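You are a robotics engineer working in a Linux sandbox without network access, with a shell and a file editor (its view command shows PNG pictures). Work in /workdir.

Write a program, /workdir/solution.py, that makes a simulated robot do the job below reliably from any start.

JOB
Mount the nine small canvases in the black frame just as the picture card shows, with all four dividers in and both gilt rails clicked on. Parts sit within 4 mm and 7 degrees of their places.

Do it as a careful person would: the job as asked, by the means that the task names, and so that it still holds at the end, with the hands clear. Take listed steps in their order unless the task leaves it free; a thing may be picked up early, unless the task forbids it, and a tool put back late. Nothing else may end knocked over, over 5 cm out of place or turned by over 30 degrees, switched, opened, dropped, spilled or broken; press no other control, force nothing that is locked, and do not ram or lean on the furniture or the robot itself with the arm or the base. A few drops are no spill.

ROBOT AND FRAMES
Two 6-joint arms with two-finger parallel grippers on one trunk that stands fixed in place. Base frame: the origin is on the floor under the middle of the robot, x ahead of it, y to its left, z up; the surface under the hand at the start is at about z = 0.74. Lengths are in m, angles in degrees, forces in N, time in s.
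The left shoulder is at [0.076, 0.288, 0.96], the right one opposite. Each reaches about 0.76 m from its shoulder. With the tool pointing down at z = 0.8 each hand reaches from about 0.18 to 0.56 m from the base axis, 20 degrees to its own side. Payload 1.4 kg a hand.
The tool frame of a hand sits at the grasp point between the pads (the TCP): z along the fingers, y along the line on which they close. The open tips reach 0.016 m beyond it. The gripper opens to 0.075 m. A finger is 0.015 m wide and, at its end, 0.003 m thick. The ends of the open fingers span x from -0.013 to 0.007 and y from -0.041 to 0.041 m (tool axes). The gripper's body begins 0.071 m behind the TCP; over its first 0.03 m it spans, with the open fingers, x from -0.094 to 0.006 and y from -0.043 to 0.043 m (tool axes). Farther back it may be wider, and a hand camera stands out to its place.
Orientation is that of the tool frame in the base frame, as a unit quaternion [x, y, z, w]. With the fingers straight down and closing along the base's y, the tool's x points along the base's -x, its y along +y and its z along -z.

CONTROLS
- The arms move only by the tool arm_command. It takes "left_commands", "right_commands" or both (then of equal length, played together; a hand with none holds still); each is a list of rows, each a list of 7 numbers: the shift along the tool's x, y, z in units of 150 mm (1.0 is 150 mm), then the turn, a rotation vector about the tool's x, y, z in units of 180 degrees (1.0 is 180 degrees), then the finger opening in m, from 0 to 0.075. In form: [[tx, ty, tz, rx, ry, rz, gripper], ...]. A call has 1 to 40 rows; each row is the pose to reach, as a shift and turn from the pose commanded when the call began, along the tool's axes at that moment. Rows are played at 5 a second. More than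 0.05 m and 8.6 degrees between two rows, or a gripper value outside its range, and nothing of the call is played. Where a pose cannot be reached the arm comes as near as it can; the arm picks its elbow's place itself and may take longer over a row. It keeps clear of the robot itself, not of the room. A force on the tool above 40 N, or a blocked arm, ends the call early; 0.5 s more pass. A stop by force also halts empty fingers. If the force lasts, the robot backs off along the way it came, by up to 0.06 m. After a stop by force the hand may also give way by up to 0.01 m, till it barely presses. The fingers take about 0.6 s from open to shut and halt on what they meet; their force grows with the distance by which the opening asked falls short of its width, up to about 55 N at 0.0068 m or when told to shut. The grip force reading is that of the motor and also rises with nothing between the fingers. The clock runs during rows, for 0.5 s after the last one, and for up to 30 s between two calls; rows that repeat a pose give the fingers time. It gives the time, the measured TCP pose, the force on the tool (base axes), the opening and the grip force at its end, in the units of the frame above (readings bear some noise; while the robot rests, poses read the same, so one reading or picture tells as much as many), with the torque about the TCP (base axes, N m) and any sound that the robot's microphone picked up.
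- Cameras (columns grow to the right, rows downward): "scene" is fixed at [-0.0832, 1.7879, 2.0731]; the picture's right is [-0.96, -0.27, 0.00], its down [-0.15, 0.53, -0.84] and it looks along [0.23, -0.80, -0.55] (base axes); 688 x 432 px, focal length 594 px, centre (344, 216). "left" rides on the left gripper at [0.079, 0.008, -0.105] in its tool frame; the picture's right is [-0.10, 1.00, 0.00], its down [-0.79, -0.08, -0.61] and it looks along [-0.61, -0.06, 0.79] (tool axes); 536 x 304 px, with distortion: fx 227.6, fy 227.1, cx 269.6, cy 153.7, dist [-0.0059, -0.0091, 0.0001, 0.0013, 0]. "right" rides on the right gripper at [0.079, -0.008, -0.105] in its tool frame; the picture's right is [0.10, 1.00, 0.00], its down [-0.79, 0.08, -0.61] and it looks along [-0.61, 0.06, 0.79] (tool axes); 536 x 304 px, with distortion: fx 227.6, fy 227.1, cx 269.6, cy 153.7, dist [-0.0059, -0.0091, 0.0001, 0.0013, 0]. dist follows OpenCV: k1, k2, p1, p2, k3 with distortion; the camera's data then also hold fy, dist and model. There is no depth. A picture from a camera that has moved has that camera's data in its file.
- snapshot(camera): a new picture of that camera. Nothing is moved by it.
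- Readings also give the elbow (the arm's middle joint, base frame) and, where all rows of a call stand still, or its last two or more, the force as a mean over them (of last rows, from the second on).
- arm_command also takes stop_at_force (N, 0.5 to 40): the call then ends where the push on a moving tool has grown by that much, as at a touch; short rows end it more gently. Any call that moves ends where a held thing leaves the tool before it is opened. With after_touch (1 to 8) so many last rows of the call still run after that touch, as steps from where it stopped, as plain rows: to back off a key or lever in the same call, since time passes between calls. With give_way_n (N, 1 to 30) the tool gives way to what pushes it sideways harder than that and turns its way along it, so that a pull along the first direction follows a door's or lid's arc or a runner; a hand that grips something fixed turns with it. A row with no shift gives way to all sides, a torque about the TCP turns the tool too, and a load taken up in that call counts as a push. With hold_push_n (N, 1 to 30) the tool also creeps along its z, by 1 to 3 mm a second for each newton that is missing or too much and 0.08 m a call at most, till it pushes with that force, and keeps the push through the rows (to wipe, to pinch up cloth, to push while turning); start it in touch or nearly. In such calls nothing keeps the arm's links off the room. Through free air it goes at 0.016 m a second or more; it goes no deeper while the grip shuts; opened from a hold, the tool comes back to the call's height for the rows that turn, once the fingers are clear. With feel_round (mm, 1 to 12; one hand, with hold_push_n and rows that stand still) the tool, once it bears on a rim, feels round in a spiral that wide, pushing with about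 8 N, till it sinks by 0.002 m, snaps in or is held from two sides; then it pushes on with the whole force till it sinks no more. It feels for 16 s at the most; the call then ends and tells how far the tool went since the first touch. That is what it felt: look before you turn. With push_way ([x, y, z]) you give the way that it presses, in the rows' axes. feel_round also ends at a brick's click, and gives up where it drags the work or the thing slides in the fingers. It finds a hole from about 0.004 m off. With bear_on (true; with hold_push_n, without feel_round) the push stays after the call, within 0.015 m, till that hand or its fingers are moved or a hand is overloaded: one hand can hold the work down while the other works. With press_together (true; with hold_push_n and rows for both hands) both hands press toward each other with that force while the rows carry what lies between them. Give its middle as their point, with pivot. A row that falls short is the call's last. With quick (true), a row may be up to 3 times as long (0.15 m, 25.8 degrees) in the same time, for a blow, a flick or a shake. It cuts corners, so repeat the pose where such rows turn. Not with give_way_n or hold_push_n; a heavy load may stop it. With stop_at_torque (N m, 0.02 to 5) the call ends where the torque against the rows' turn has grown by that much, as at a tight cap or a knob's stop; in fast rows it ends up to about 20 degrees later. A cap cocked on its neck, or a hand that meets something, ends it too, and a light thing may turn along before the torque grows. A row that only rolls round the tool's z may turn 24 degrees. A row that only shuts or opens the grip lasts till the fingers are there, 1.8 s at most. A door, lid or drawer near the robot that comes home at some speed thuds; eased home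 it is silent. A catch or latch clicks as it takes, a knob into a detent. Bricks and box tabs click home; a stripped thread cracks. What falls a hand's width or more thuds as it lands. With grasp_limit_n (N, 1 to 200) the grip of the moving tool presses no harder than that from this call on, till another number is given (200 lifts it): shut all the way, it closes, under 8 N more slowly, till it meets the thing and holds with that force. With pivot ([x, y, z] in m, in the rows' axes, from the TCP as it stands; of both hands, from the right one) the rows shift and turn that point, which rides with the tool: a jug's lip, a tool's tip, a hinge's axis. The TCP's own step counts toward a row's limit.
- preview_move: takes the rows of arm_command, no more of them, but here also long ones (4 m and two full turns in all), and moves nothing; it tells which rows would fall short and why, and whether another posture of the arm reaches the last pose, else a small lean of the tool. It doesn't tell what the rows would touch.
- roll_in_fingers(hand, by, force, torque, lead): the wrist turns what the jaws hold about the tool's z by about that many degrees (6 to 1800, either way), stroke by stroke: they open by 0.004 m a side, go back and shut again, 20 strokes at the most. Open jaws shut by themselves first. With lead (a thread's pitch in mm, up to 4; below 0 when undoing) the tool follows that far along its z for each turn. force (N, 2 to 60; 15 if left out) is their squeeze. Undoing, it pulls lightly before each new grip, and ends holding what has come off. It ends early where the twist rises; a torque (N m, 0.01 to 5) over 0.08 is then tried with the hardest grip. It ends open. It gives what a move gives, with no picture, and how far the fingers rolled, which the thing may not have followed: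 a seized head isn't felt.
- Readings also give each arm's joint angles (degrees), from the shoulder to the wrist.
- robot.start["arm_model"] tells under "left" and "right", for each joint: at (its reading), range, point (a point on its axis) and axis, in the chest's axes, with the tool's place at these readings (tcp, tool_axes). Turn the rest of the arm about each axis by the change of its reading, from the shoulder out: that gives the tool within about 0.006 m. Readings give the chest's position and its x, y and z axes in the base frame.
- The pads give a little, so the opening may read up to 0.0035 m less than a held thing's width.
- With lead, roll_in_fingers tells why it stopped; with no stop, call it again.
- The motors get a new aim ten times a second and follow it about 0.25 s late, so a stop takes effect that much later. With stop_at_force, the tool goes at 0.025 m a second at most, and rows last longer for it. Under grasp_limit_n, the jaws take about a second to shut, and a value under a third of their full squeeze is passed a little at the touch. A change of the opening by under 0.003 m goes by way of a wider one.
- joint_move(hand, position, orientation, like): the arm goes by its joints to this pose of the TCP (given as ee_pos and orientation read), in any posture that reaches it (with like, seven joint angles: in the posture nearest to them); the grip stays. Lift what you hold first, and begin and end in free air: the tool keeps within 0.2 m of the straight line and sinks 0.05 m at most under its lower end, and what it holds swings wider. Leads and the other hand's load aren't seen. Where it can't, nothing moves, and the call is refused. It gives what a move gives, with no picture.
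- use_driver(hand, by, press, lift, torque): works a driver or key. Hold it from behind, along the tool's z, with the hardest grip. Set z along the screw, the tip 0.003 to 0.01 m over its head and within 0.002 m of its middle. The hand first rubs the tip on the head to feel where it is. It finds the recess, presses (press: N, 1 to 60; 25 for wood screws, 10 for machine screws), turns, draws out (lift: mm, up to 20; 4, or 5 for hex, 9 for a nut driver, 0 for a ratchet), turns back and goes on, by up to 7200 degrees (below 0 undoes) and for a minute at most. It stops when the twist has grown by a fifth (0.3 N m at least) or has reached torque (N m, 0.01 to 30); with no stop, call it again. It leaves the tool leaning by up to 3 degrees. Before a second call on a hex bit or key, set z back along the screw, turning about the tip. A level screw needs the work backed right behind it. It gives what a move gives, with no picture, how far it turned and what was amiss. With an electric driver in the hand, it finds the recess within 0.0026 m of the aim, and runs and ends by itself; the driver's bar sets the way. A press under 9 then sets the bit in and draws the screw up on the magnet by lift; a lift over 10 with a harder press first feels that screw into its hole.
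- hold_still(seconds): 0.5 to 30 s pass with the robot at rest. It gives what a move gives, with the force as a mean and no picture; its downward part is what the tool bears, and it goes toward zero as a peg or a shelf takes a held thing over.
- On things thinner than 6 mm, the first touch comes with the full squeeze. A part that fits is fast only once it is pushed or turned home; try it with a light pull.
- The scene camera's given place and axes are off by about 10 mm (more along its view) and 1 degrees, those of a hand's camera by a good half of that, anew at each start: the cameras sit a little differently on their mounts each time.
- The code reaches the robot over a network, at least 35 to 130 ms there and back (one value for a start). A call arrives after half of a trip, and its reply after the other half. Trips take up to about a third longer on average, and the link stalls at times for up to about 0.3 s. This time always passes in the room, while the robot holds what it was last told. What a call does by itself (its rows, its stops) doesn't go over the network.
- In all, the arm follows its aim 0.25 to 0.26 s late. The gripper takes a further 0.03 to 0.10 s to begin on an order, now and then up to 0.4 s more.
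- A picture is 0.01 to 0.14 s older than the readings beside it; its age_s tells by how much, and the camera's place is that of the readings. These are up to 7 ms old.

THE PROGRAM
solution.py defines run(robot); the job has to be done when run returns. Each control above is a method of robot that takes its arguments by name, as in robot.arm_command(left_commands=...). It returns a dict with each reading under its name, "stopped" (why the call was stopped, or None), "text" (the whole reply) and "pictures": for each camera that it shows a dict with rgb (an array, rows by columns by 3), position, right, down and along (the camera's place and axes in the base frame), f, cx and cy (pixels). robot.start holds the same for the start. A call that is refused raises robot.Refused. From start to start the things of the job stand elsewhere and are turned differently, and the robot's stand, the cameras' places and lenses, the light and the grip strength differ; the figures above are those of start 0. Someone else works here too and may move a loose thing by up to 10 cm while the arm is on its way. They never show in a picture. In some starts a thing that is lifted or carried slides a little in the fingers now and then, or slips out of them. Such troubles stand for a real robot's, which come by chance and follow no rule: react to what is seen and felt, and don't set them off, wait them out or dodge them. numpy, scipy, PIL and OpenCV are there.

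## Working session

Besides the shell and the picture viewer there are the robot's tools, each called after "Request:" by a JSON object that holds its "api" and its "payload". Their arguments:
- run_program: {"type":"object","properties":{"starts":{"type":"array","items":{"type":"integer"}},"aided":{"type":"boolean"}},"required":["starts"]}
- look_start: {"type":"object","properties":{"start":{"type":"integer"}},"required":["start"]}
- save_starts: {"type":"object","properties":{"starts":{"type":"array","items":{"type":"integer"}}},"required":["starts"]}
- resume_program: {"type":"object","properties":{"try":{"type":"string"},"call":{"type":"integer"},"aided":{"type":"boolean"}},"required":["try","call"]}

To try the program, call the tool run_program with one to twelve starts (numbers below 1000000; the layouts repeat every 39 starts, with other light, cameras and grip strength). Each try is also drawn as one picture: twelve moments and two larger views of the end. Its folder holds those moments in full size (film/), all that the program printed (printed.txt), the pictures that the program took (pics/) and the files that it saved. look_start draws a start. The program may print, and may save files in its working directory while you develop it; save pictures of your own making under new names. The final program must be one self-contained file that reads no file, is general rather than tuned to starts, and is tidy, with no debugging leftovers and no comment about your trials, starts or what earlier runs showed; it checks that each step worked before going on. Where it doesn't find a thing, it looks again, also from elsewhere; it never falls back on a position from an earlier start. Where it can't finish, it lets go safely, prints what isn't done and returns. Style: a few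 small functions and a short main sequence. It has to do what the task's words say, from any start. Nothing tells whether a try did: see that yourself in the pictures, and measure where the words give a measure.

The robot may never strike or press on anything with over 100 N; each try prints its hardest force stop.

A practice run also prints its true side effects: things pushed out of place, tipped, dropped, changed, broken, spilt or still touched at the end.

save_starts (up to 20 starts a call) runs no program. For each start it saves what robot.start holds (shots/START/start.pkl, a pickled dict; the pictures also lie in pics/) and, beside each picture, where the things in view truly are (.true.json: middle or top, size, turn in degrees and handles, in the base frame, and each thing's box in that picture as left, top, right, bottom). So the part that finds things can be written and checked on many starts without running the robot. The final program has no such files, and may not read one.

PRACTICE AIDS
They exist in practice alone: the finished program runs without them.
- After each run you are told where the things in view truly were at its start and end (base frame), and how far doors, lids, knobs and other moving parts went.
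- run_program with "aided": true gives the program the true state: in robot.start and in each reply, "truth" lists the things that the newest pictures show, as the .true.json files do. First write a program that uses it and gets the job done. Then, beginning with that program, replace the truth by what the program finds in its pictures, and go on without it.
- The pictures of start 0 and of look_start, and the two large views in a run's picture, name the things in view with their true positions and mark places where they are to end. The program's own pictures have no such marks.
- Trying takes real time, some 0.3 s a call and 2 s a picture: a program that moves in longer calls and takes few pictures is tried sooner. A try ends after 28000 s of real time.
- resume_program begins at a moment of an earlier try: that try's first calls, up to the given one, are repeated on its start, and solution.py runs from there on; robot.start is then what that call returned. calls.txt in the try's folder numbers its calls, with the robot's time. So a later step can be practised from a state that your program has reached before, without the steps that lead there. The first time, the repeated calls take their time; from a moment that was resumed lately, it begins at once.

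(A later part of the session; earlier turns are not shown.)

```bash
cd /workdir && cat src/35_find.py src/40_arm.py
```

```text
# ---------------------------------------------------------------- finding things

Sighting = collections.namedtuple('Sighting', 'quality shape pose eye')


def peaks(score, apart, least, most):
    """The highest local maxima as (score, row, column)."""
    rows, columns = np.nonzero((score >= cv2.dilate(score, np.ones(apart, np.uint8))) & (score > least))
    found = []
    for value, row, column in sorted(zip(score[rows, columns], rows, columns), reverse=True):
        if all(abs(row - r) > apart[0] / 2 or abs(column - c) > apart[1] / 2 for _, r, c in found):
            found.append((value, row, column))
            if len(found) == most:
                break
    return found


def on_map(plane, cells, pitch, row, column):
    return plane @ shift((column - (cells - 1) / 2) * pitch, ((cells - 1) / 2 - row) * pitch, 0)


def sweep(view, feature, plane, reach, pitch, yaws, rate, apart):
    """Turns a top view through the yaws and gives the poses that are rated best, best first."""
    cells = int(2 * reach / pitch)
    top, shown = view.flattened(feature, plane, cells, pitch)
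    top, found = np.where(shown, top, np.nan).astype(np.float32), []
    for yaw in yaws:
        matrix = cv2.getRotationMatrix2D(((cells - 1) / 2,) * 2, -float(yaw), 1)
        score = rate(cv2.warpAffine(top, matrix, (cells, cells), borderValue=np.nan))
        found += [(value, on_map(plane @ turn(0, 0, yaw), cells, pitch, row, column))
                  for value, row, column in peaks(score, apart, 0.4, 8)]
    return [T for _, T in sorted(found, key=lambda item: -item[0])]


def find_frame(view, body, around, slack):
    """The frame's pose and how well it fits; slack is how far the camera's pose may be off."""
    def rate(top):
        total = 0
        for axis, side in itertools.product((0, 1), (1, -1)):
            step = np.roll(top, 2 * side, axis) - np.roll(top, -2 * side, axis)
            step = np.nan_to_num(np.clip(step / 0.5, 0, 1), nan=0.2)
            step = cv2.blur(cv2.dilate(step, np.ones((5, 1) if axis == 0 else (1, 5))),
                            (56, 1) if axis == 0 else (1, 56))
            total = total + np.roll(step, 30 * side, axis) / 4
        return total

    tried, best = [], (None, 0.0)
    for T in sweep(view, np.log(view.soft.max(2) + 15), flat(*around[:2], BENCH + 0.012, 0), 0.4, 0.004,
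                   range(0, 90, 4), rate, (15, 15)):
        if len(tried) < 4 and best[1] < 0.6 and all(distance(T, other) > 0.03 for other in tried):
            tried.append(T)
            spread = slack * np.array([0.03, 0.03, 0.03, 8, 8, 8])
            T, _ = view.fit(body, levelled(T, BENCH), spread, searches=(20, 20, 14, 14, 10, 6, 4))
            for yaw in (0, 90, 180, 270):
                turned, quality = view.fit(body, T @ turn(0, 0, yaw), spread, searches=(4, 3, 2))
                if quality > best[1] and shows_plate(view, turned):
                    best = turned, quality
    return best


def shows_plate(view, frame):
    """Whether the title plate is where this pose of the frame has it."""
    line = np.linspace((-0.03, -0.111, 0.016), (0.03, -0.111, 0.016), 12)
    plate, beside = (view.pixels(apply(frame, line + (x, 0, 0))) for x in (0, 0.07))
    tint = [sample(view.soft, pixels) @ [0.5, 0.5, -1] for pixels in (plate, beside)]
    return np.mean((tint[0] > tint[1] + 15) & view.shows(plate)) > 0.4


def support(view, T):
    """The height that a divider lies at: its wooden rest shows beside it."""
    line = np.linspace((0, -0.045, 0), (0, 0.045, 0), 12)
    colours = np.array([sample(view.soft, view.pixels(apply(levelled(T, BENCH + 0.004), line + (x, 0, 0))))
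                        for x in (-0.022, 0.022)])
    wood = (colours[..., 0] - colours[..., 2] > 0.2 * colours[..., 0] + 3).mean(1)
    return BENCH + REST_HEIGHT * (wood.max() > 0.6)


def fit_bar(view, shape, guess, reach, others=()):
    """Fits a bar across, then along itself; gives its pose and the share of edges that agree."""
    T, _ = view.fit(shape, guess, (0.01, 0.001, 0.0005, 0.3, 0.3, 4), others, (12, 8, 5, 3))
    T, _ = view.slide(shape, T, reach, 0.0015 if shape is SHORT else 0.0035, others)
    return view.fit(shape, T, (0.003, 0.003, 0.002, 0.3, 0.3, 1), others, (4, 3, 2))


def rate_bar(view, shape, T, sides):
    """A quality from a bar's sides, its ends and notches, and its colour."""
    ends = view.slide(shape, T, 0.003, 0.0015)[1]
    line = view.pixels(apply(T, np.linspace((0, -0.094, shape.height), (0, 0.094, shape.height), 30)))
    colours, shown = sample(view.sharp, line), view.shows(line)
    tinted = colours @ [0.5, 0.5, -1] > 0.17 * colours.max(1)
    golden = tinted & (np.abs(colours[:, 1] / (colours[:, 0] + 1) - 0.88) < 0.2)
    right = shown & (golden if shape is RAIL else ~tinted)
    if shape is LONG:
        around, in_view = view.flattened(view.soft.min(2), T, 24, 0.01)
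        right &= colours.min(1) > min(1.2 * np.percentile(around[in_view | ~in_view.any()], 60),
                                      0.9 * around.max())
    if right.sum() < max(15, 0.85 * shown.sum()) or ends < 0.33:
        return 0.0
    return sides * (0.5 + 0.5 * right.mean()) * min(0.6 + 0.6 * ends, 1)


def divider_kind(view, T):
    """Grey or white, from close by: only a grey one has its notches on top, as dark steps."""
    line = view.pixels(apply(T, np.linspace((0, -0.065, 0.01), (0, 0.065, 0.01), 261)))
    level, shown = np.log(sample(view.sharp.mean(2), line) + 10), view.shows(line)
    dips = (np.minimum(level[:-20], level[20:]) - level[10:-10])[shown[:-20] & shown[20:]]
    say('    dip %.2f shown %.2f' % (dips.max(initial=0), shown.mean()))  # DEV
    return SHORT if dips.max(initial=0) > 0.35 else LONG if shown.mean() > 0.8 else None


def find_bars(view, shapes, around, reach, heights):
    """Sightings of the dividers or of the rails near a point. Heights gives what else than the
    bench or the rest a bar may lie on."""
    red, green, blue = view.sharp.transpose(2, 0, 1)
    if RAIL in shapes:
        feature, beside = (2 * green - red - blue) / (view.sharp.mean(2) + 30) * 1.5, 10
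    else:
        feature, beside = np.log(view.sharp.min(2) + 15), 6

    def rate(top):
        middle = np.minimum(np.roll(top, 1, 1), np.roll(top, -1, 1))
        ridge = middle - np.maximum(np.roll(top, beside, 1), np.roll(top, -beside, 1))
        return cv2.blur(np.nan_to_num(np.clip(ridge / 0.2, 0, 1), nan=0.1), (3, 96))

    tried, found, eye = [], [], view.camera[:3, 3]
    for T in sweep(view, feature, flat(*around[:2], BENCH + 0.018, 0), reach + 0.1, 0.002,
                   range(0, 180, 3), rate, (61, 11)):
        if len(tried) < 8 and not any((abs(inverse(other) @ T)[:2, 3] < (0.02, 0.15)).all() for other in tried):
            tried.append(T)
            likely = BENCH if RAIL in shapes else support(view, T)
            for z, shape in itertools.product((likely, *heights(T)), shapes):
                guess = sighted(eye, T, z + shape.height) @ shift(0, 0, -shape.height)
                fitted, sides = fit_bar(view, shape, guess, 0.06)
                weight = 1.15 if z == likely > BENCH else 1 - 3 * (z - BENCH)
                found.append(Sighting(weight * rate_bar(view, shape, fitted, sides), shape, fitted, eye))
    return found


def sighted(eye, T, z):
    """The level pose at height z on the line of sight to T."""
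    return flat(*(eye + (T[:3, 3] - eye) * (z - eye[2]) / (T[2, 3] - eye[2])), yaw_of(T))


def match_motif(view, shape, top, slack, scale=1.0):
    """How well a canvas's motif shows on a plane near its origin, and where."""
    cells, pitch = 23 + 2 * slack, 0.002 * scale
    patch, shown = view.flattened(view.sharp, top, 2 * cells, pitch / 2)
    patch, shown = cv2.resize(patch, (cells, cells), interpolation=cv2.INTER_AREA), shown[::2, ::2]
    motif = shape.motif[1:-1, 1:-1]
    score = (cv2.matchTemplate(patch, motif, cv2.TM_CCOEFF_NORMED)
             - 4 * (1 - cv2.matchTemplate(patch, motif, cv2.TM_CCORR_NORMED)))
    score -= 3 * (1 - cv2.matchTemplate(np.float32(shown), np.ones((23, 23), np.float32), cv2.TM_CCORR) / 529)
    row, column = np.unravel_index(score.argmax(), score.shape)
    return score[row, column], on_map(top, len(score), pitch, row, column)


def motif_turns(view, shape, T):
    """How well the motif shows on a canvas at a pose, and at its three quarter turns."""
    return np.array([match_motif(view, shape, T @ flat(0, 0, shape.height, 90 * k), 1)[0] for k in range(4)])


def find_canvas(view, shape, around, reach, heights):
    """Sightings of a canvas near a point; a patch that only has its colour and size is a weak one."""
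    plane, cells = flat(*around[:2], BENCH + 0.017, 0), int(2 * reach / 0.005) + 10
    top, shown = view.flattened(view.soft, plane, cells, 0.005)
    tint, wanted = top - top.mean(2, keepdims=True), shape.colours[0] - shape.colours[0].mean()
    alike = (unit(tint) @ unit(wanted) > 0.93) & (np.ptp(top, axis=2) > 0.25 * top.max(2) + 5) & shown
    share = cv2.blur(np.float32(alike), (10, 10)) - 0.5 * cv2.blur(np.float32(alike), (22, 22))
    found, eye = [], view.camera[:3, 3]
    for likeness, row, column in peaks(share, (11, 11), 0.3, 4):
        patch = on_map(plane, cells, 0.005, row, column)
        found.append(Sighting(0.4 * likeness, shape, levelled(patch, BENCH), eye))
        for z in (BENCH, *heights(patch)):
            T = sighted(eye, patch, z + 0.017) @ shift(0, 0, 0.005)
            score, T = max((match_motif(view, shape, T @ turn(0, 0, yaw), 9) for yaw in range(0, 360, 8)),
                           key=lambda match: match[0])
            if score > 0.25:
                T, edges = view.fit(shape, T @ shift(0, 0, -0.022), (0.005, 0.005, 0.002, 0.5, 0.5, 8),
                                    searches=(5, 3, 2))
                motif = match_motif(view, shape, T @ shift(0, 0, 0.022), 1)[0]
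                quality = max(min(edges + 0.2, motif) * (0.9 + 0.1 * edges), 0.6 * edges * (motif > 0.2))
                found.append(Sighting(quality * (1 - z + BENCH), shape, T, eye))
    return found


CARD_SCALE = 1.065
CELLS = [(0.066 * column, -0.066 * row) for row in (-1, 0, 1) for column in (-1, 0, 1)]


def on_card(card):
    """The plane of the card's drawing, from the pose of the point under its middle."""
    return card @ shift(0, 0, 0.138) @ turn(60, 0, 0)


def find_card(views):
    """Where the card's drawing stands: coloured tiles, white dividers, gold rails, black frame."""
    marks = [[(x + d, y + d) for x, y in CELLS for d in (-0.017, 0.017)],
             [(x, y) for x in (-0.08, 0, 0.08) for y in (-0.033, 0.033)] + [(-0.13, 0), (0, -0.133)],
             [(x, y) for x in (-0.107, 0.107) for y in (-0.085, 0, 0.085)] + [(0, -0.111)],
             [(x, y) for x in (-0.1, -0.06, 0.06, 0.1) for y in (-0.111, 0.111)]]
    marks = [apply(on_card(pose()), CARD_SCALE * np.c_[m, np.zeros(len(m))]) for m in marks]
    maps = []
    for view in views:
        top, level = view.soft.max(2), np.median(view.soft.max(2)[view.clear > 0])
        vivid = np.ptp(view.soft, axis=2) > 0.35 * top + 5
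        kinds = (vivid, ~vivid & (top > level), vivid & (view.soft @ [-1, 2, -1] > 0.2 * top), top < 0.55 * level)
        maps.append([cv2.blur(np.float32(kind) - 0.5, (5, 5)) * view.clear for kind in kinds])

    def best(xs, ys, yaws):
        spots = np.array([(x, y, BENCH) for x in xs for y in ys])
        scores = [sum(sample(image, view.pixels(spots[:, None] + apply(turn(0, 0, yaw), points))).sum(1)
                      for view, images in zip(views, maps) for image, points in zip(images, marks))
                  for yaw in yaws]
        k, spot = np.unravel_index(np.argmax(scores), np.shape(scores))
        return *spots[spot, :2], yaws[k]

    x, y, yaw = best(np.arange(0.55, 1.0, 0.018), np.arange(-0.35, 0.45, 0.015), np.arange(-120, -59, 10))
    steps = np.arange(-4, 5)
    x, y, yaw = best(x + 0.005 * steps, y + 0.004 * steps, yaw + 2.5 * steps)
    return flat(x, y, BENCH, yaw)


def read_card(views, card):
    """The canvases in the order of the cells, or None where the card is not read surely."""
    scores = np.array([[max(match_motif(view, shape, on_card(card) @ shift(CARD_SCALE * x, CARD_SCALE * y, 0),
                                        10, 1.1)[0] for view in views)
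                        for shape in CANVASES] for x, y in CELLS])
    cells, shapes = linear_sum_assignment(scores, maximize=True)
    say('card', scores[cells, shapes], np.sort(scores, 1)[:, -2])  # DEV
    rivals = scores[cells, shapes][:, None] + scores[cells, shapes] - scores[:, shapes] - scores[:, shapes].T
    sure = (scores[cells, shapes] > 0.5).sum() >= 8 and rivals[~np.eye(9, dtype=bool)].min() > 0.15
    return [CANVASES[k] for k in shapes] if sure else None


def find_bench_edge(views):
    """How far ahead the grey bench begins."""
    grey, seen = 0, 0
    for view in views:
        top, shown = view.flattened(view.soft, flat(0.3, 0, BENCH, -90), 120, 0.005)
        level = np.median(view.soft.max(2)[view.clear > 0])
        grey = grey + (shown & (np.ptp(top, axis=2) < 0.25 * top.max(2)) & (top.max(2) > 0.5 * min(level, 150))).sum(1)
        seen = seen + shown.sum(1)
    return 0.6 - 0.005 * (np.argmax(np.cumsum(grey - 0.3 * seen)) + 1)


# ---------------------------------------------------------------- one arm

OPEN, TIP = 0.075, 0.016
STIFFNESS = np.array([80, 80, 80, 40, 10, 10])
MOST_TRIM = np.repeat([0.007, 2.5], 3)
HULL = np.array([(x, side * y, z) for side in (1, -1) for x, y, z in (
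    (0, 0.03, 0.016), (-0.045, 0.045, -0.03), (-0.094, 0.05, -0.068), (0.006, 0.05, -0.06),
    (0.111, 0.015, -0.105), (-0.075, 0.03, -0.2), (-0.015, 0.03, -0.2))])


def stirred(rows, radii):
    """The rows with small level circles laid over them, which free the joints from friction."""
    phases = 2 * np.pi * np.arange(len(rows)) / 3
    return [shift(*(T[:3, 3] + (radius * np.cos(phase), radius * np.sin(phase), 0)))
            @ turn(0, 0, 150 * radius * np.cos(0.75 * phase)) @ pose(T[:3, :3])
            for T, radius, phase in zip(rows, radii, phases)]


def in_steps(start, poses):
    """The poses, with more between them where a step is too long for one row."""
    rows = [start]
    for T in poses:
        step = to_vector(inverse(rows[-1]) @ T)
        count = int(max(np.linalg.norm(step[:3]) / 0.048, np.linalg.norm(step[3:]) / 8.2)) + 1
        rows += [rows[-1] @ from_vector(step * (k + 1) / count) for k in range(count)]
    return rows[1:]


def facing(point, yaw, lean, away, angle):
    """The hand whose camera sees a point from that far, at an angle to the fingers' line."""
    hand, a = hand_at(0, 0, 0, yaw, lean), np.radians(angle)
    seen = np.array([0.079 - away * np.sin(a), 0, -0.105 + away * np.cos(a)])
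    return shift(*(point - apply(hand, seen))) @ hand


LOOKS = np.array([facing(np.zeros(3), *choice) for choice in itertools.product(
    range(0, 360, 15), (-10, 0, 12, 24, 36), (0.19, 0.23, 0.27, 0.32, 0.38, 0.45), (14, 21, 28))])


class Arm:
    """Moves one hand in true coordinates: the motors' readings corrected by joint offsets."""

    def __init__(self, robot, name, side, sounds):
        self.robot, self.name, self.side, self.sounds = robot, name, side, sounds
        self.base = self.read_base = np.array([0.06, 0.3 * side, 0.96])
        self.offsets, self.opening, self.trim, self.adrift = np.zeros(6), OPEN, np.zeros(6), False
        self.card, self.load = flat(2, 0, BENCH, -90), np.zeros((0, 3))
        self.note(robot.start)
        self.first = self.aim = self.reading
        self.goal = self.hand
        lens = robot.start['pictures'][name]
        axes = Rotation.from_matrix(np.c_[lens['right'], lens['down'], lens['along']]).as_matrix()
        self.mount = inverse(self.reading) @ pose(axes, lens['position'])

    def note(self, reply):
        self.reply, self.gap = reply, reply[self.name + '_finger_gap']
        self.reading = pose(Rotation.from_quat(reply[self.name + '_orientation']).as_matrix(),
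                            reply[self.name + '_ee_pos'])
        self.listen(reply)

    def listen(self, reply):
        self.sounds += re.findall('snap|pop', str(reply.get('heard')))

    def corrected(self, T):
        return forward(self.base, joints(self.read_base, T) + self.offsets)

    def as_read(self, T):
        return forward(self.read_base, joints(self.base, T) - self.offsets)

    @property
    def hand(self):
        return self.corrected(self.reading)

    def reaches(self, T):
        return margin(self.base, T, self.offsets)

    def rooms(self, T, taper=50):
        """How far the hand and its load are from the robot's body and from the card."""
        points = carried(T, np.r_[HULL, self.load])
        body = np.minimum(room_to_trunk(T), points[..., len(HULL):, 0].min(-1, initial=1) - 0.18)
        return np.array([body, room_to_card(self.card, points, taper) - 0.005])

    def around(self, radius, swing, z, yaw, lean):
        """A pose round the shoulder; angles count outward, to the arm's own side."""
        x, y, _ = apply(flat(*self.base, swing * self.side), np.array([radius, 0, 0]))
        return hand_at(x, y, z, yaw * self.side, lean)

    def within(self, T, spare=8, room=0.01):
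        """The pose, drawn in until the arm reaches it, and kept off the robot and the card."""
        for _ in range(80):
            out, (at_body, at_card) = (T[:3, 3] - self.base) * [1, 1, 0], self.rooms(T, 2.5) < (room, 0.01)
            if at_body or at_card:
                T = shift(0.003 * at_body, 0, 0.002 * at_card) @ shift(*-0.003 * at_card * self.card[:3, 1]) @ T
            elif self.reaches(T) < spare:
                T = shift(*(unit(out) * 0.005 * np.sign(0.3 - np.linalg.norm(out)) - (0, 0, 0.002 * (T[2, 3] > 0.9)))) @ T
            else:
                break
        return T

    def vantage(self, points, rate=lambda eyes: 0):
        """A pose from which the points show clear of the fingers; rate weighs the camera's place."""
        hands = shift(*points.mean(0)) @ LOOKS
        cameras = hands @ self.mount
        seen = np.einsum('nji,nkj->nki', cameras[:, :3, :3], points - cameras[:, None, :3, 3])
        across, down = np.abs(seen[..., 0]) / seen[..., 2], seen[..., 1] / seen[..., 2]
        hidden = (across > 1.05) | (down < -0.6) | (down > np.clip(across - 0.2, -0.07, 0.3))
        eyes = cameras[:, :3, 3] - points.mean(0)
        hidden |= points[:, 0] + (cameras[:, None, 0, 3] - points[:, 0]) * 0.12 / eyes[:, 2:] < 0.16
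        cost = (8 * hidden.mean(1) + 10 * np.linalg.norm(eyes, axis=1) + rate(eyes)
                + np.abs(joints(self.base, hands)[:, 5] - joints(self.base, self.goal)[5]) / 300)
        free = (self.reaches(hands) > 8) & (self.rooms(hands, 2.5).min(0) > 0.01) & (hands[:, 2, 3] > BENCH + 0.07)
        return self.within(hands[np.argmin(cost + 100 * ~free - np.minimum(self.reaches(hands), 0))])

    def look(self):
        reply = self.robot.snapshot(camera=self.name)
        self.listen(reply)
        return View(reply['pictures'][self.name], self.hand, self.mount, self.gap)

    def play(self, poses):
        """Plays true poses, one a row. A row that falls short ends its call; the rest follow."""
        if self.reaches(np.array(poses)).min() < min(self.reaches(self.goal), 0) - 3:
            raise Trouble(f'the {self.name} arm does not reach there')
        aims = [shift(*self.trim[:3] + T[:3, 3]) @ turn(*self.trim[3:]) @ pose(T[:3, :3])
                for T in map(self.as_read, poses)]
        self.goal, shortfalls = poses[-1], 0
        while aims:
            aims = in_steps(self.aim, aims)
            rows = [[*(to_vector(inverse(self.aim) @ T) / np.repeat([0.15, 180], 3)), self.opening]
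                    for T in aims[:40]]
            self.note(self.robot.arm_command(**{self.name + '_commands': rows}))
            short = re.search(r'out of reach\D*(\d+)', self.reply['text'])
            done, shortfalls = int(short[1]) if short else len(rows), shortfalls + bool(short)
            self.aim, aims = aims[done - 1], aims[done:]
            if short or self.reply['stopped']:
                self.aim, self.adrift = self.reading, True
            if shortfalls > 8 or self.reply['stopped']:
                self.goal, self.trim = self.hand, np.zeros(6)
                raise Trouble(f"the {self.name} arm is stopped: {self.reply['stopped'] or 'no room'}")

    def anchor(self):
        """Rows count from the last aim, which a call that ends early blurs: this sets it anew."""
        say('    anchor', self.name, self.adrift, mm(inverse(self.aim) @ self.reading))  # DEV
        with contextlib.suppress(self.robot.Refused):
            self.note(self.robot.joint_move(
                hand=self.name, position=self.aim[:3, 3].tolist(), like=list(self.reply[self.name + '_joint angles']),
                orientation=Rotation.from_matrix(self.aim[:3, :3]).as_quat().tolist()))
            self.adrift = bool(self.reply['stopped'])
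            say('    anchored', mm(inverse(self.aim) @ self.reading))  # DEV

    def polar(self, T):
        x, y, z = T[:3, 3] - self.base
        swing = np.degrees(np.arctan2(y, x))
        upright = turn(0, 0, -swing) @ T @ turn(0, 180, 0)
        return np.r_[np.hypot(x, y), swing, z,
                     Rotation.from_matrix(upright[:3, :3]).as_euler('ZYX', degrees=True)]

    def path(self, start, end, step):
        """Rows from one pose to another, swinging round the shoulder."""
        a, b = self.polar(start), self.polar(end)
        length = np.linalg.norm([b[0] - a[0], np.radians(b[1] - a[1]) * max(a[0], b[0]), b[2] - a[2]])
        angle = np.linalg.norm(np.abs(b[3:] - a[3:] + [b[1] - a[1], 0, 0])) + abs(b[1] - a[1]) / 4
        return [flat(*self.base, swing) @ flat(r, 0, z, yaw) @ turn(0, lean, 0) @ turn(side, 0, 0)
                @ turn(0, 180, 0) for r, swing, z, yaw, lean, side
                in np.linspace(a, b, int(max(length / step, angle / 7)) + 2)[1:]]

    def move(self, T, step=0.012):
        self.play(self.path(self.goal, T, step) + [T])

    def travel(self, T):
        """Goes to a pose by a way that is high enough and within reach."""
        self.trim, self.goal = np.zeros(6), self.corrected(self.aim)
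        rows, ends = [self.goal], np.array([self.goal, T])
        way = rows + self.path(self.goal, T, 0.025)
        spare, room = min(8, *self.reaches(ends)) - 0.01, min(0.01, *self.rooms(ends)[0]) - 1e-4
        for k, row in enumerate(way):
            rise = np.clip(BENCH + 0.095 - row[2, 3], 0, 0.01 * min(k, len(way) - 1 - k))
            rows += self.path(rows[-1], self.within(shift(0, 0, rise) @ row, spare, room), 0.035)
        self.play(rows[2:] + self.path(rows[-1], T, 0.015))
        if self.adrift or np.linalg.norm((self.aim - self.reading)[:3, 3]) > 0.007:
            self.anchor()

    def settle(self, T, tolerance):
        """Comes to rest on a pose; what the readings still show as missing is made up for."""
        rows, about = self.path(self.goal, T, 0.008), shift(*T[:3, 3])
        for radius, count in ((0.007, 15), (0.006, 12), (0.006, 12), (0.006, 12)):
            self.play(rows + stirred([T] * count, np.linspace(radius, 0, count)) + [T])
            miss = to_vector(inverse(about) @ self.hand @ inverse(T) @ about)
            say('      settle', mm(from_vector(miss)))  # DEV
            if np.hypot(*miss[:2]) < tolerance and abs(miss[2]) < 0.0015 and abs(miss[5]) < 600 * tolerance:
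                break
            rows, self.trim = [], np.clip(self.trim - 0.7 * miss, -MOST_TRIM, MOST_TRIM)

    def pressed(self, T):
        """The shift of the aim for each newton that the soft arm is to press straight down."""
        q = joints(self.base, T)
        jacobian = np.array([forward(self.base, q + np.degrees(e))[:3, 3] - T[:3, 3]
                             for e in 1e-4 * np.eye(6)]).T / 1e-4
        return -(jacobian / STIFFNESS) @ jacobian[2]

    def fingers(self, opening):
        self.opening = float(np.clip(opening, 0, OPEN))
        self.play([self.goal] * 4)

    def find_mount(self, views):
        """Finds where the camera truly sits from the outline of the open fingers."""
        shares = [(k, (j + 0.5) / n) for k, n in enumerate((14, 3, 2, 14, 12, 6)) for j in range(n)]
        points = np.array([FINGER_OUTLINE[k] * (1 - s) + FINGER_OUTLINE[k + 1] * s for k, s in shares])
        along = unit(np.array([FINGER_OUTLINE[k + 1] - FINGER_OUTLINE[k] for k, _ in shares]))
        points = points + [0, self.gap / 2, 0]
        points, along = np.r_[points, points * [1, -1, 1]], np.r_[along, along * [-1, 1, -1]]

        def pixels(offset, points=points):
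            return views[0].project(apply(inverse(self.mount), points - offset))

        image = np.mean([view.sharp for view in views], 0)
        normals = unit(pixels(0, points + 1e-4 * along) - pixels(0))[:, ::-1] * [1, -1]
        brightness = np.log(cv2.GaussianBlur(image.mean(2), (0, 0), 1.1) + 10)
        grid = np.array(list(itertools.product(np.arange(-0.018, 0.019, 0.0015), repeat=3)))
        tried = pixels(grid[:, None])
        steps = sample(brightness, tried + 2 * normals) - sample(brightness, tried - 2 * normals)
        offset = grid[np.clip(steps, -0.6, 0.6).mean(1).argmax()]
        for search in (4, 2, 2):
            found, strength = find_edges(image, pixels(offset), normals, np.ones_like(points), search)
            found, trust = pixels(offset) + found[:, None] * normals, np.minimum(strength / 40, 1)
            offset = least_squares(lambda o: trust * np.sum((found - pixels(o)) * normals, 1),
                                   offset, loss='cauchy', f_scale=0.5, x_scale=0.001).x
        self.mount = self.rough_mount = shift(*offset) @ self.mount

    def calibrate(self, sightings, frame):
        """Solves joint offsets, base and camera mount from (reading, frame in the camera) pairs;
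        gives the frame's pose and the misfit. The hand's first reading anchors the base."""
        spread = np.array([0.6, 1, 1, 3, 2, 4, 1, 1, 90] + [0.0005] * 3 + [0.4] * 3 + [0.003] * 3)
        angles = [joints(self.read_base, reading) for reading, _ in sightings]
        first = joints(self.read_base, self.first)

        def errors(scaled):
            x = scaled * spread
            self.offsets = x[:6]
            self.base = self.first[:3, 3] - forward(np.zeros(3), first + x[:6])[:3, 3] + x[15:]
            self.mount = shift(0, 0, TIP) @ from_vector(x[9:15]) @ shift(0, 0, -TIP) @ self.rough_mount
            misses = [to_vector(inverse(forward(self.base, q + x[:6])) @ frame @ flat(x[6], x[7], 0, x[8])
                                @ inverse(self.mount @ seen)) for q, (_, seen) in zip(angles, sightings)]
            return np.r_[np.ravel(misses / np.repeat([0.001, 0.25], 3)), scaled]

        best = least_squares(errors, np.zeros(len(spread)), loss='soft_l1').x
        misfit, x = np.sqrt(np.mean(errors(best)[:-len(spread)] ** 2)), best * spread
        self.goal = self.corrected(self.aim)
        return frame @ flat(x[6], x[7], 0, x[8]), misfit
```

```bash
cd /workdir && cat src/45_plan.py src/50_bench.py
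```

```text
# ---------------------------------------------------------------- planning grips

LIFT = shift(0, 0, 0.045)
TIP_CORNERS = np.array([(x, y, z) for x, z in ((0.0055, 0.0159), (-0.0073, 0.0124)) for y in (-0.002, 0.002)])


def tip_at(point, hand):
    """The hand turned like the given one, with the fingers' lowest corner at a point."""
    corners = TIP_CORNERS @ hand[:3, :3].T
    return pose(hand[:3, :3], point - [*corners[:, :2].mean(0), corners[:, 2].min()])


def grips(shape):
    """Poses of the hand in a part's frame. Bars are held near one end, so that this end shows."""
    if shape is FRAME:
        return [turn(0, 0, side) @ tip_at(np.array([along, rim, 0.009]), hand_at(0, 0, 0, 0, lean))
                for side in (0, 90, 180, 270) for rim in (-0.107, 0.107) for along in (-0.06, 0) for lean in (0, 16, 32)]
    back = {SHORT: 0.058, LONG: 0.056, RAIL: 0.045}.get(shape)
    sides, leans = ((90, 270), range(0, 33, 8)) if back else ((0, 90, 180, 270), (-26, -13, 0, 10, 20, 30, 40))
    return [turn(0, 0, side) @ tip_at(np.array([-(back or 0.0003 * lean), 0, shape.height - 0.008]),
                                      hand_at(0, 0, 0, 0, lean)) for side in sides for lean in leans]


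def width(shape):
    """What lies between the fingers."""
    return 0.0295 if shape is FRAME else 2 * shape.half[0]


def hand_points(opening):
    """Corners of the fingers, the gripper's body and the camera, in the tool frame."""
    fingers = [(x, opening / 2 + y, z) for z, front, thick in
               ((0.014, -0.008, 0.003), (0.004, -0.015, 0.005), (-0.012, -0.029, 0.008), (-0.03, -0.045, 0.015))
               for x, y in ((0.006, thick), (front, thick), (front, 0))]
    body = [(x, y, z) for x, z in ((-0.094, -0.071), (0.096, -0.092), (0.111, -0.112)) for y in (0.012, 0.04)]
    points = np.array(fingers + body)
    return np.r_[points, points * [1, -1, 1]]


def outline(shape, room=0.0):
    """Points all over a part's underside, and some room round it."""
    x, y = (np.linspace(-half, half, int(half / 0.012) + 2) for half in shape.half + room)
    return np.array([(a, b, 0.004) for a in x for b in y])


def intrusion(poses, points, obstacles):
    """How deep the points, carried by each pose, reach into the obstacles (pose, half, height)."""
    world, depth = carried(poses, points), np.full(len(poses), -1.0)
    for T, half, height in obstacles:
        local = apply(inverse(T), world)
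        inside = np.minimum((half - np.abs(local[..., :2])).min(2), height - local[..., 2])
        depth = np.maximum(depth, inside.max(1))
    return depth


def effort(arm, hands):
    """How awkward it is for an arm to work at each of these poses."""
    spare = np.minimum(arm.reaches(hands), arm.reaches(LIFT @ hands))
    room = np.minimum(arm.rooms(hands), arm.rooms(LIFT @ hands)).min(0)
    lean = np.degrees(np.arccos(np.clip(-hands[..., 2, 2], -1, 1)))
    cost = (np.maximum(24 - spare, 0) / 10) ** 2 + (lean / 24) ** 2 + np.maximum(0.02 - room, 0) / 0.005
    return np.where((spare > 6) & (room > 0), cost, np.inf)


def plan_hop(arms, shape, now, goals, spots, obstacles, failures):
    """The first move on the cheapest way from now to one of the goals, maybe by way of spots
    where the part is set down and taken anew: (cost, arm, grip, target, is it the goal).
    The more failures there were, the more the choice of grip is varied."""
    options = [(arm, G) for arm in arms for G in grips(shape)]
    first, last = np.zeros((2, len(options)))
    ends, between = np.zeros(len(options), int), np.zeros((len(options), len(spots)))
    for k, (arm, G) in enumerate(options):
        cramped = intrusion((now @ G)[None], hand_points(width(shape) + 0.012), obstacles)[0]
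        first[k] = effort(arm, now @ G) + max(cramped + 0.003, 0) / 0.001
        at_goals = 2 * effort(arm, np.array(goals) @ G)
        last[k], ends[k] = at_goals.min(), at_goals.argmin()
        between[k] = effort(arm, np.array(spots) @ G) if len(spots) else 0
    ahead = np.full(len(spots), np.inf)
    for _ in range(3):
        onward = np.minimum(last, (between + ahead).min(1, initial=np.inf))
        ahead = 2 + (between + onward[:, None]).min(0)
    total = first[:, None] + np.c_[last, between + ahead]
    whim = max(failures - 1, 0) * np.random.default_rng(failures).random((len(options), 1))
    k, way = np.unravel_index(np.argmin(total + whim), total.shape)
    return total[k, way], *options[k], spots[way - 1] if way else goals[ends[k]], way == 0


# ---------------------------------------------------------------- what lies where

SEARCH = ((0.28, -45, 0.96, -30, 0), (0.42, -35, 0.96, -30, 0), (0.42, -25, 0.96, -10, 15),
          (0.22, -30, 0.96, -60, -8), (0.45, -40, 0.96, -45, 15))
SURVEY = ((0.28, -50, 0.94, -20, -8), (0.42, -30, 0.94, -15, 6), (0.42, -4, 0.94, 0, 6),
          (0.42, 22, 0.94, 10, 6), (0.22, 40, 0.94, 10, -8), (0.2, -10, 0.94, 0, -8))
CLOSER = tuple((radius, swing, 0.88, swing + 30, lean) for radius, lean in ((0.5, 12), (0.36, 0), (0.24, -8))
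               for swing in (-45, -15, 15))
CARD_VIEWS = ((0.33, -25, 1.02, -28, 45), (0.4, -35, 0.98, -20, 45), (0.4, -10, 1.0, -45, 45))
CALIBRATION = ((0, 0, 0.3), (-60, 0, 0.25), (-25, 22, 0.3), (0, 28, 0.42), (0, 10, 0.42), (0, 22, 0.24),
               (60, 0, 0.25), (0, 0, 0.21))
PARKED = (0.26, 55, 0.96, 55, 0)


class Part:
    """A loose part has a pose on the bench; a mounted one has a place in the frame."""

    def __init__(self, shape):
        self.shape, self.pose, self.place = shape, None, None
        self.just_found, self.askew, self.moves, self.misses, self.failures = False, False, 0, 0, 0


class Bench:
    """The two arms and what they have seen of the frame, the card and the parts."""

    def __init__(self, robot):
        self.sounds, self.hold = [], None
        self.arms = self.left, self.right = Arm(robot, 'left', 1, self.sounds), Arm(robot, 'right', -1, self.sounds)
        self.parts = [Part(shape) for shape in (SHORT, SHORT, LONG, LONG, *CANVASES, RAIL, RAIL)]
        self.places = {SHORT: [flat(x, 0, 0.006, 0) for x in (-0.033, 0.033)],
                       LONG: [flat(0, y, 0.006, 90) for y in (-0.033, 0.033)],
                       RAIL: [flat(x, 0, 0.016, 0) for x in (-0.107, 0.107)]}
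        self.frame, self.body, self.fixed, self.busy = None, FRAME, [], set(self.arms)
        self.edge, self.span, self.hints, self.current, self.slides = None, None, [], None, 0

    def use(self, arm):
        """Parks the arms that are not this one."""
        for other in self.busy - {arm}:
            other.travel(other.around(*PARKED))
        self.busy = {arm} - {None}
        return arm

    def look_from(self, arm, choice):
        with contextlib.suppress(Trouble):
            self.use(arm).travel(arm.within(arm.around(*choice)))
        return arm.look()

    def look_at(self, points, rate=lambda eyes: 0):
        """A picture of the points by the arm that sees them best."""
        arm = min(self.arms, key=lambda arm: np.linalg.norm(points.mean(0) - arm.base) - 0.15 * (arm in self.busy))
        self.use(arm).opening = 0
        arm.travel(arm.vantage(points, rate))
        return arm.look()

    def set_place(self, part, place):
        """Notes that a part is mounted, or no longer; the frame's model then shows that."""
        part.place, bars, canvases = place, frame_boxes(), []
        for other in self.parts:
            if other.place is not None:
                (bars if other.shape in BARS else canvases).extend(other.shape.boxes_at(other.place))
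        self.body = Shape('frame', bars, 0.004, loose=canvases)

    def loose(self, but=None):
        return [part for part in self.parts if part.place is None and part.pose is not None and part is not but]

    def missing(self):
        return [part for part in self.parts if part.pose is None]

    def scene(self, part):
        """The bodies that may lie beside a part or hide it."""
        return [(self.body, self.frame)] + [(other.shape, other.pose) for other in self.loose(part)
                                            if distance(other.pose, part.pose) < 0.15]

    def obstacles(self, but=None):
        return (self.fixed + [(part.pose, part.shape.half, part.shape.height) for part in self.loose(but)]
                + [(self.frame @ part.place, part.shape.half, part.shape.height)
                   for part in self.parts if part.place is not None])

    def free_spots(self, part, avoid=()):
        """Poses where a part may be set down: on the bench, and for bars on the frame's rim."""
        shape = part.shape
        poses = np.array([flat(x, y, BENCH, yaw_of(self.frame) + yaw)
                          for x in np.arange(max(self.edge + 0.04, 0.24), 0.52, 0.028)
                          for y in np.arange(-0.46, 0.44, 0.04)
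                          for yaw in (range(0, 180, 15) if shape in BARS else range(0, 360, 30))])
        obstacles = self.obstacles(part) + [(T, FRAME.half, FRAME.height) for T in (self.frame, *avoid)]
        x, y, _ = np.moveaxis(carried(poses, outline(shape)), -1, 0)
        free = ((intrusion(poses, outline(shape), obstacles) < -0.018) & (x.min(1) > self.edge + 0.01)
                & (y.min(1) > self.span[0]) & (y.max(1) < self.span[1]))
        rims = [self.frame @ flat(0, y, 0.016, 90) for y in (-0.111, 0.111) if shape in BARS and not len(avoid)]
        return list(poses[free]) + [T for T in rims if all(distance(T, other.pose) > 0.05 for other in self.loose(part))]

    def calibrate(self, arm):
        """Finds the frame, and from many views of it how the arm and its camera truly stand."""
        TAG[0] = 'calibrate'  # DEV
        views = [self.look_from(arm, choice) for choice in SEARCH[:3]]
        arm.find_mount(views)
        arm.opening = 0
        for view in itertools.chain(views, (self.look_from(arm, choice) for choice in 2 * SEARCH)):
            frame, quality = find_frame(view, FRAME, view.on_plane([268, 110], BENCH)[0], 1)
            if quality < 0.6:
                continue
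            centre, sightings, misfit = frame[:3, 3], [], np.inf
            bearing = np.degrees(np.arctan2(*(centre - arm.base)[1::-1]))
            for yaw, lean, away in CALIBRATION:
                arm.travel(arm.within(facing(centre, bearing + yaw, lean, away, 28)))
                view = arm.look()
                seen, quality = (view.fit(FRAME, frame, [0.015] * 3 + [4] * 3, (), (16, 10, 6, 4, 3, 2))
                                 if sightings else find_frame(view, FRAME, centre, 1))
                if quality > 0.5:
                    sightings.append((arm.reading, inverse(view.camera) @ seen))
                    frame, misfit = arm.calibrate(sightings, levelled(frame if sightings[1:] else seen, BENCH))
            say('calibrate', arm.name, len(sightings), '%.2f' % misfit, arm.offsets, mm(frame))  # DEV
            if len(sightings) >= 6 and misfit < 2.5:
                self.frame = frame
                return
        raise Lost(f'the {arm.name} camera does not find the frame')

    def see_frame(self, view, held=()):
        """Corrects the frame's pose from a picture; tells whether it is where it was thought."""
        for slack, searches in ((1, (12, 8, 5, 3, 2)), (3, (24, 20, 14, 10, 6, 4, 2))):
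            seen, quality = view.fit(self.body, self.frame, (0.005 * slack, 0.005 * slack, 0.004, 1, 1, 1.5 * slack),
                                     held, searches)
            say('    frame %.2f' % quality, mm(inverse(self.frame) @ seen))  # DEV
            if quality > 0.55:
                self.frame = seen
                return True
        return False

    def heights_at(self, T):
        """The heights above the bench that a stray part may lie at here."""
        near = (distance(T, self.frame) < 0.24, any(distance(T, part.pose) < 0.1 for part in self.loose()))
        return BENCH + np.array([0.006, 0.016, 0.028] if near[0] else [0.011, 0.022] if near[1] else [])

    def find_frame_again(self, arm):
        """Looks for the frame from above; what the hand holds stays in it."""
        TAG[0] = 'frame again'  # DEV
        for choice in 2 * SEARCH:
            view = self.look_from(arm, choice)
            frame, quality = find_frame(view, self.body, self.frame[:3, 3], 0.2)
            say('  frame again %.2f' % quality)  # DEV
            if quality > 0.55:
                self.frame = frame
                return
        raise Lost('the frame is not found')

    def read_card(self):
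        TAG[0] = 'card'  # DEV
        views = []
        for choice in CARD_VIEWS:
            views += [self.look_from(arm, choice) for arm in (self.right, self.left)]
            card = find_card(views)
            order = read_card(views, card)
            if order:
                self.places.update({shape: [flat(*cell, 0.006, 0)] for shape, cell in zip(order, CELLS)})
                self.left.card = self.right.card = card
                self.fixed.append((card @ shift(0.056, 0.018, 0), np.array([0.21, 0.098]), 0.265))
                return
        raise Lost('the picture card is not read')

    def detect(self, view, shapes, heights=lambda T: ()):
        """The sightings of these shapes in a picture that may be loose parts, best first."""
        middle = view.on_plane([268, 90], BENCH)[0]
        found = [seen for shape in CANVASES if shape in shapes for seen in find_canvas(view, shape, middle, 0.35, heights)]
        for kinds in (DIVIDERS, (RAIL,)):
            found += find_bars(view, kinds, middle, 0.3, heights) if set(shapes) & set(kinds) else []
        return sorted((seen for seen in found if seen.quality > 0.22
                       and 0.15 < seen.pose[0, 3] < 0.92 and abs(seen.pose[1, 3]) < 0.7
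                       and room_to_card(self.left.card, np.linspace(seen.eye, seen.pose[:3, 3], 40)) > 0.017),
                      key=lambda seen: -seen.quality)

    def is_known(self, seen):
        """Whether a sighting shows a part whose place is known."""
        for part in self.parts:
            if part.pose is not None and (part.shape in BARS) == (seen.shape in BARS):
                T = part.pose if part.place is None else self.frame @ part.place
                x, y, _ = np.abs(apply(inverse(T), sighted(seen.eye, seen.pose, T[2, 3])[:3, 3]))
                alike = abs(T[:3, 0] @ seen.pose[:3, 0]) > 0.9 if seen.shape in BARS else seen.quality < 0.68
                if alike and x < part.shape.half[0] + 0.007 and y < part.shape.half[1] + 0.015:
                    return True
        return False

    def adopt(self, found, doubt=0.0):
        """Gives the missing parts the poses of their sure sightings; returns the unsure ones."""
        for seen in found:
            part = next((part for part in self.missing() if part.shape is seen.shape), None)
            if part and seen.quality > (0.55 if part.shape in BARS else 0.68) - doubt and not self.is_known(seen):
                beside = [(self.frame, FRAME.half, 1)] + [(other.pose, other.shape.half, 1) for other in self.loose()]
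                height = seen.pose[2, 3] - BENCH
                on_rest = part.shape in DIVIDERS and abs(height - REST_HEIGHT) < 0.005
                part.askew = (intrusion(seen.pose[None], outline(part.shape), beside)[0] > 0
                              or (height > 0.005 and not on_rest))
                part.pose, part.just_found = seen.pose, doubt > 0
                if on_rest and not part.askew:
                    self.add_rest(part)
                say('  found', part.shape.name, mm(part.pose), '%.2f' % seen.quality, 'askew' * bool(part.askew))  # DEV
        wanted = [part.shape for part in self.missing()]
        return [seen for seen in found if seen.shape in wanted and not self.is_known(seen)]

    def add_rest(self, divider):
        self.fixed.append((levelled(divider.pose, BENCH), np.array([0.024, 0.075]), REST_HEIGHT))

    def survey(self):
        """Finds the parts, the rest under the dividers and the free part of the bench."""
        TAG[0] = 'survey'  # DEV
        views = {arm: [self.look_from(arm, choice) for choice in SURVEY] for arm in self.arms}
        found = [seen for arm, shapes in zip(self.arms, (BARS, CANVASES)) for view in views[arm]
                 for seen in self.detect(view, shapes)]
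        self.hints = [seen.pose for seen in self.adopt(sorted(found, key=lambda seen: -seen.quality))[:6]]
        self.locate()
        for part in self.parts: report(self, part, sum(views.values(), []))  # DEV
        self.edge = find_bench_edge(views[self.left] + views[self.right])
        ys = np.concatenate([apply(part.pose, outline(part.shape))[:, 1] for part in self.loose()])
        self.span = max(ys.min(), -0.5), min(ys.max() + 0.02, 0.5)
        for part in self.loose():
            if part.shape in DIVIDERS and part.pose[2, 3] < BENCH + 0.007:
                self.add_rest(part)

    def forget(self, part, hint):
        """Notes that a part has to be looked for. Those like it may have moved along with it."""
        alike = [other for other in self.loose(part) if other.shape is part.shape or {other.shape, part.shape} == set(DIVIDERS)]
        self.hints += [hint] + [other.pose for other in alike]
        for other in (part, *alike):
            other.pose = None

    def look_closely(self, T, earlier):
        """A close picture of what lies round a pose, not from the directions of earlier ones."""
        size = 0.1 if any(part.shape in BARS for part in self.missing()) else 0.07
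        square = np.array([(x, y, 0) for x in (-1, 1) for y in (-1, 1)])
        points = np.r_[size * square, 0.03 * square, 0.01 * square] + (*T[:2, 3], BENCH + 0.01)
        return self.look_at(points, lambda eyes: sum(3.0 * (unit(eyes) @ way > 0.94) for way in earlier))

    def locate(self):
        """Looks for the missing parts: near the hints first, then all over the bench."""
        TAG[0] = 'locate'  # DEV
        arms = self.arms if any(part.shape in BARS for part in self.missing()) else self.arms[::-1]
        stations = [(arm, choice) for choices in (SURVEY, CLOSER) for arm in arms for choice in choices]
        looks = []
        while self.missing():
            shapes = [part.shape for part in self.missing()]
            if self.hints:
                T = self.hints.pop(0)
                earlier = [way for spot, way in looks if distance(spot, T) < 0.05]
                if len(earlier) < 2:
                    view = self.look_closely(T, earlier)
                    looks.append((T, unit(view.camera[:3, 3] - T[:3, 3])))
                    self.hints += [seen.pose for seen in self.adopt(self.detect(view, shapes, self.heights_at), 0.14)[:1]]
            elif stations:
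                found = self.detect(self.look_from(*stations.pop(0)), shapes, self.heights_at)
                self.hints = [seen.pose for seen in self.adopt(found)[:2]]
            else:
                raise Lost(f'a {shapes[0].name} is not found')
        self.hints = []
```

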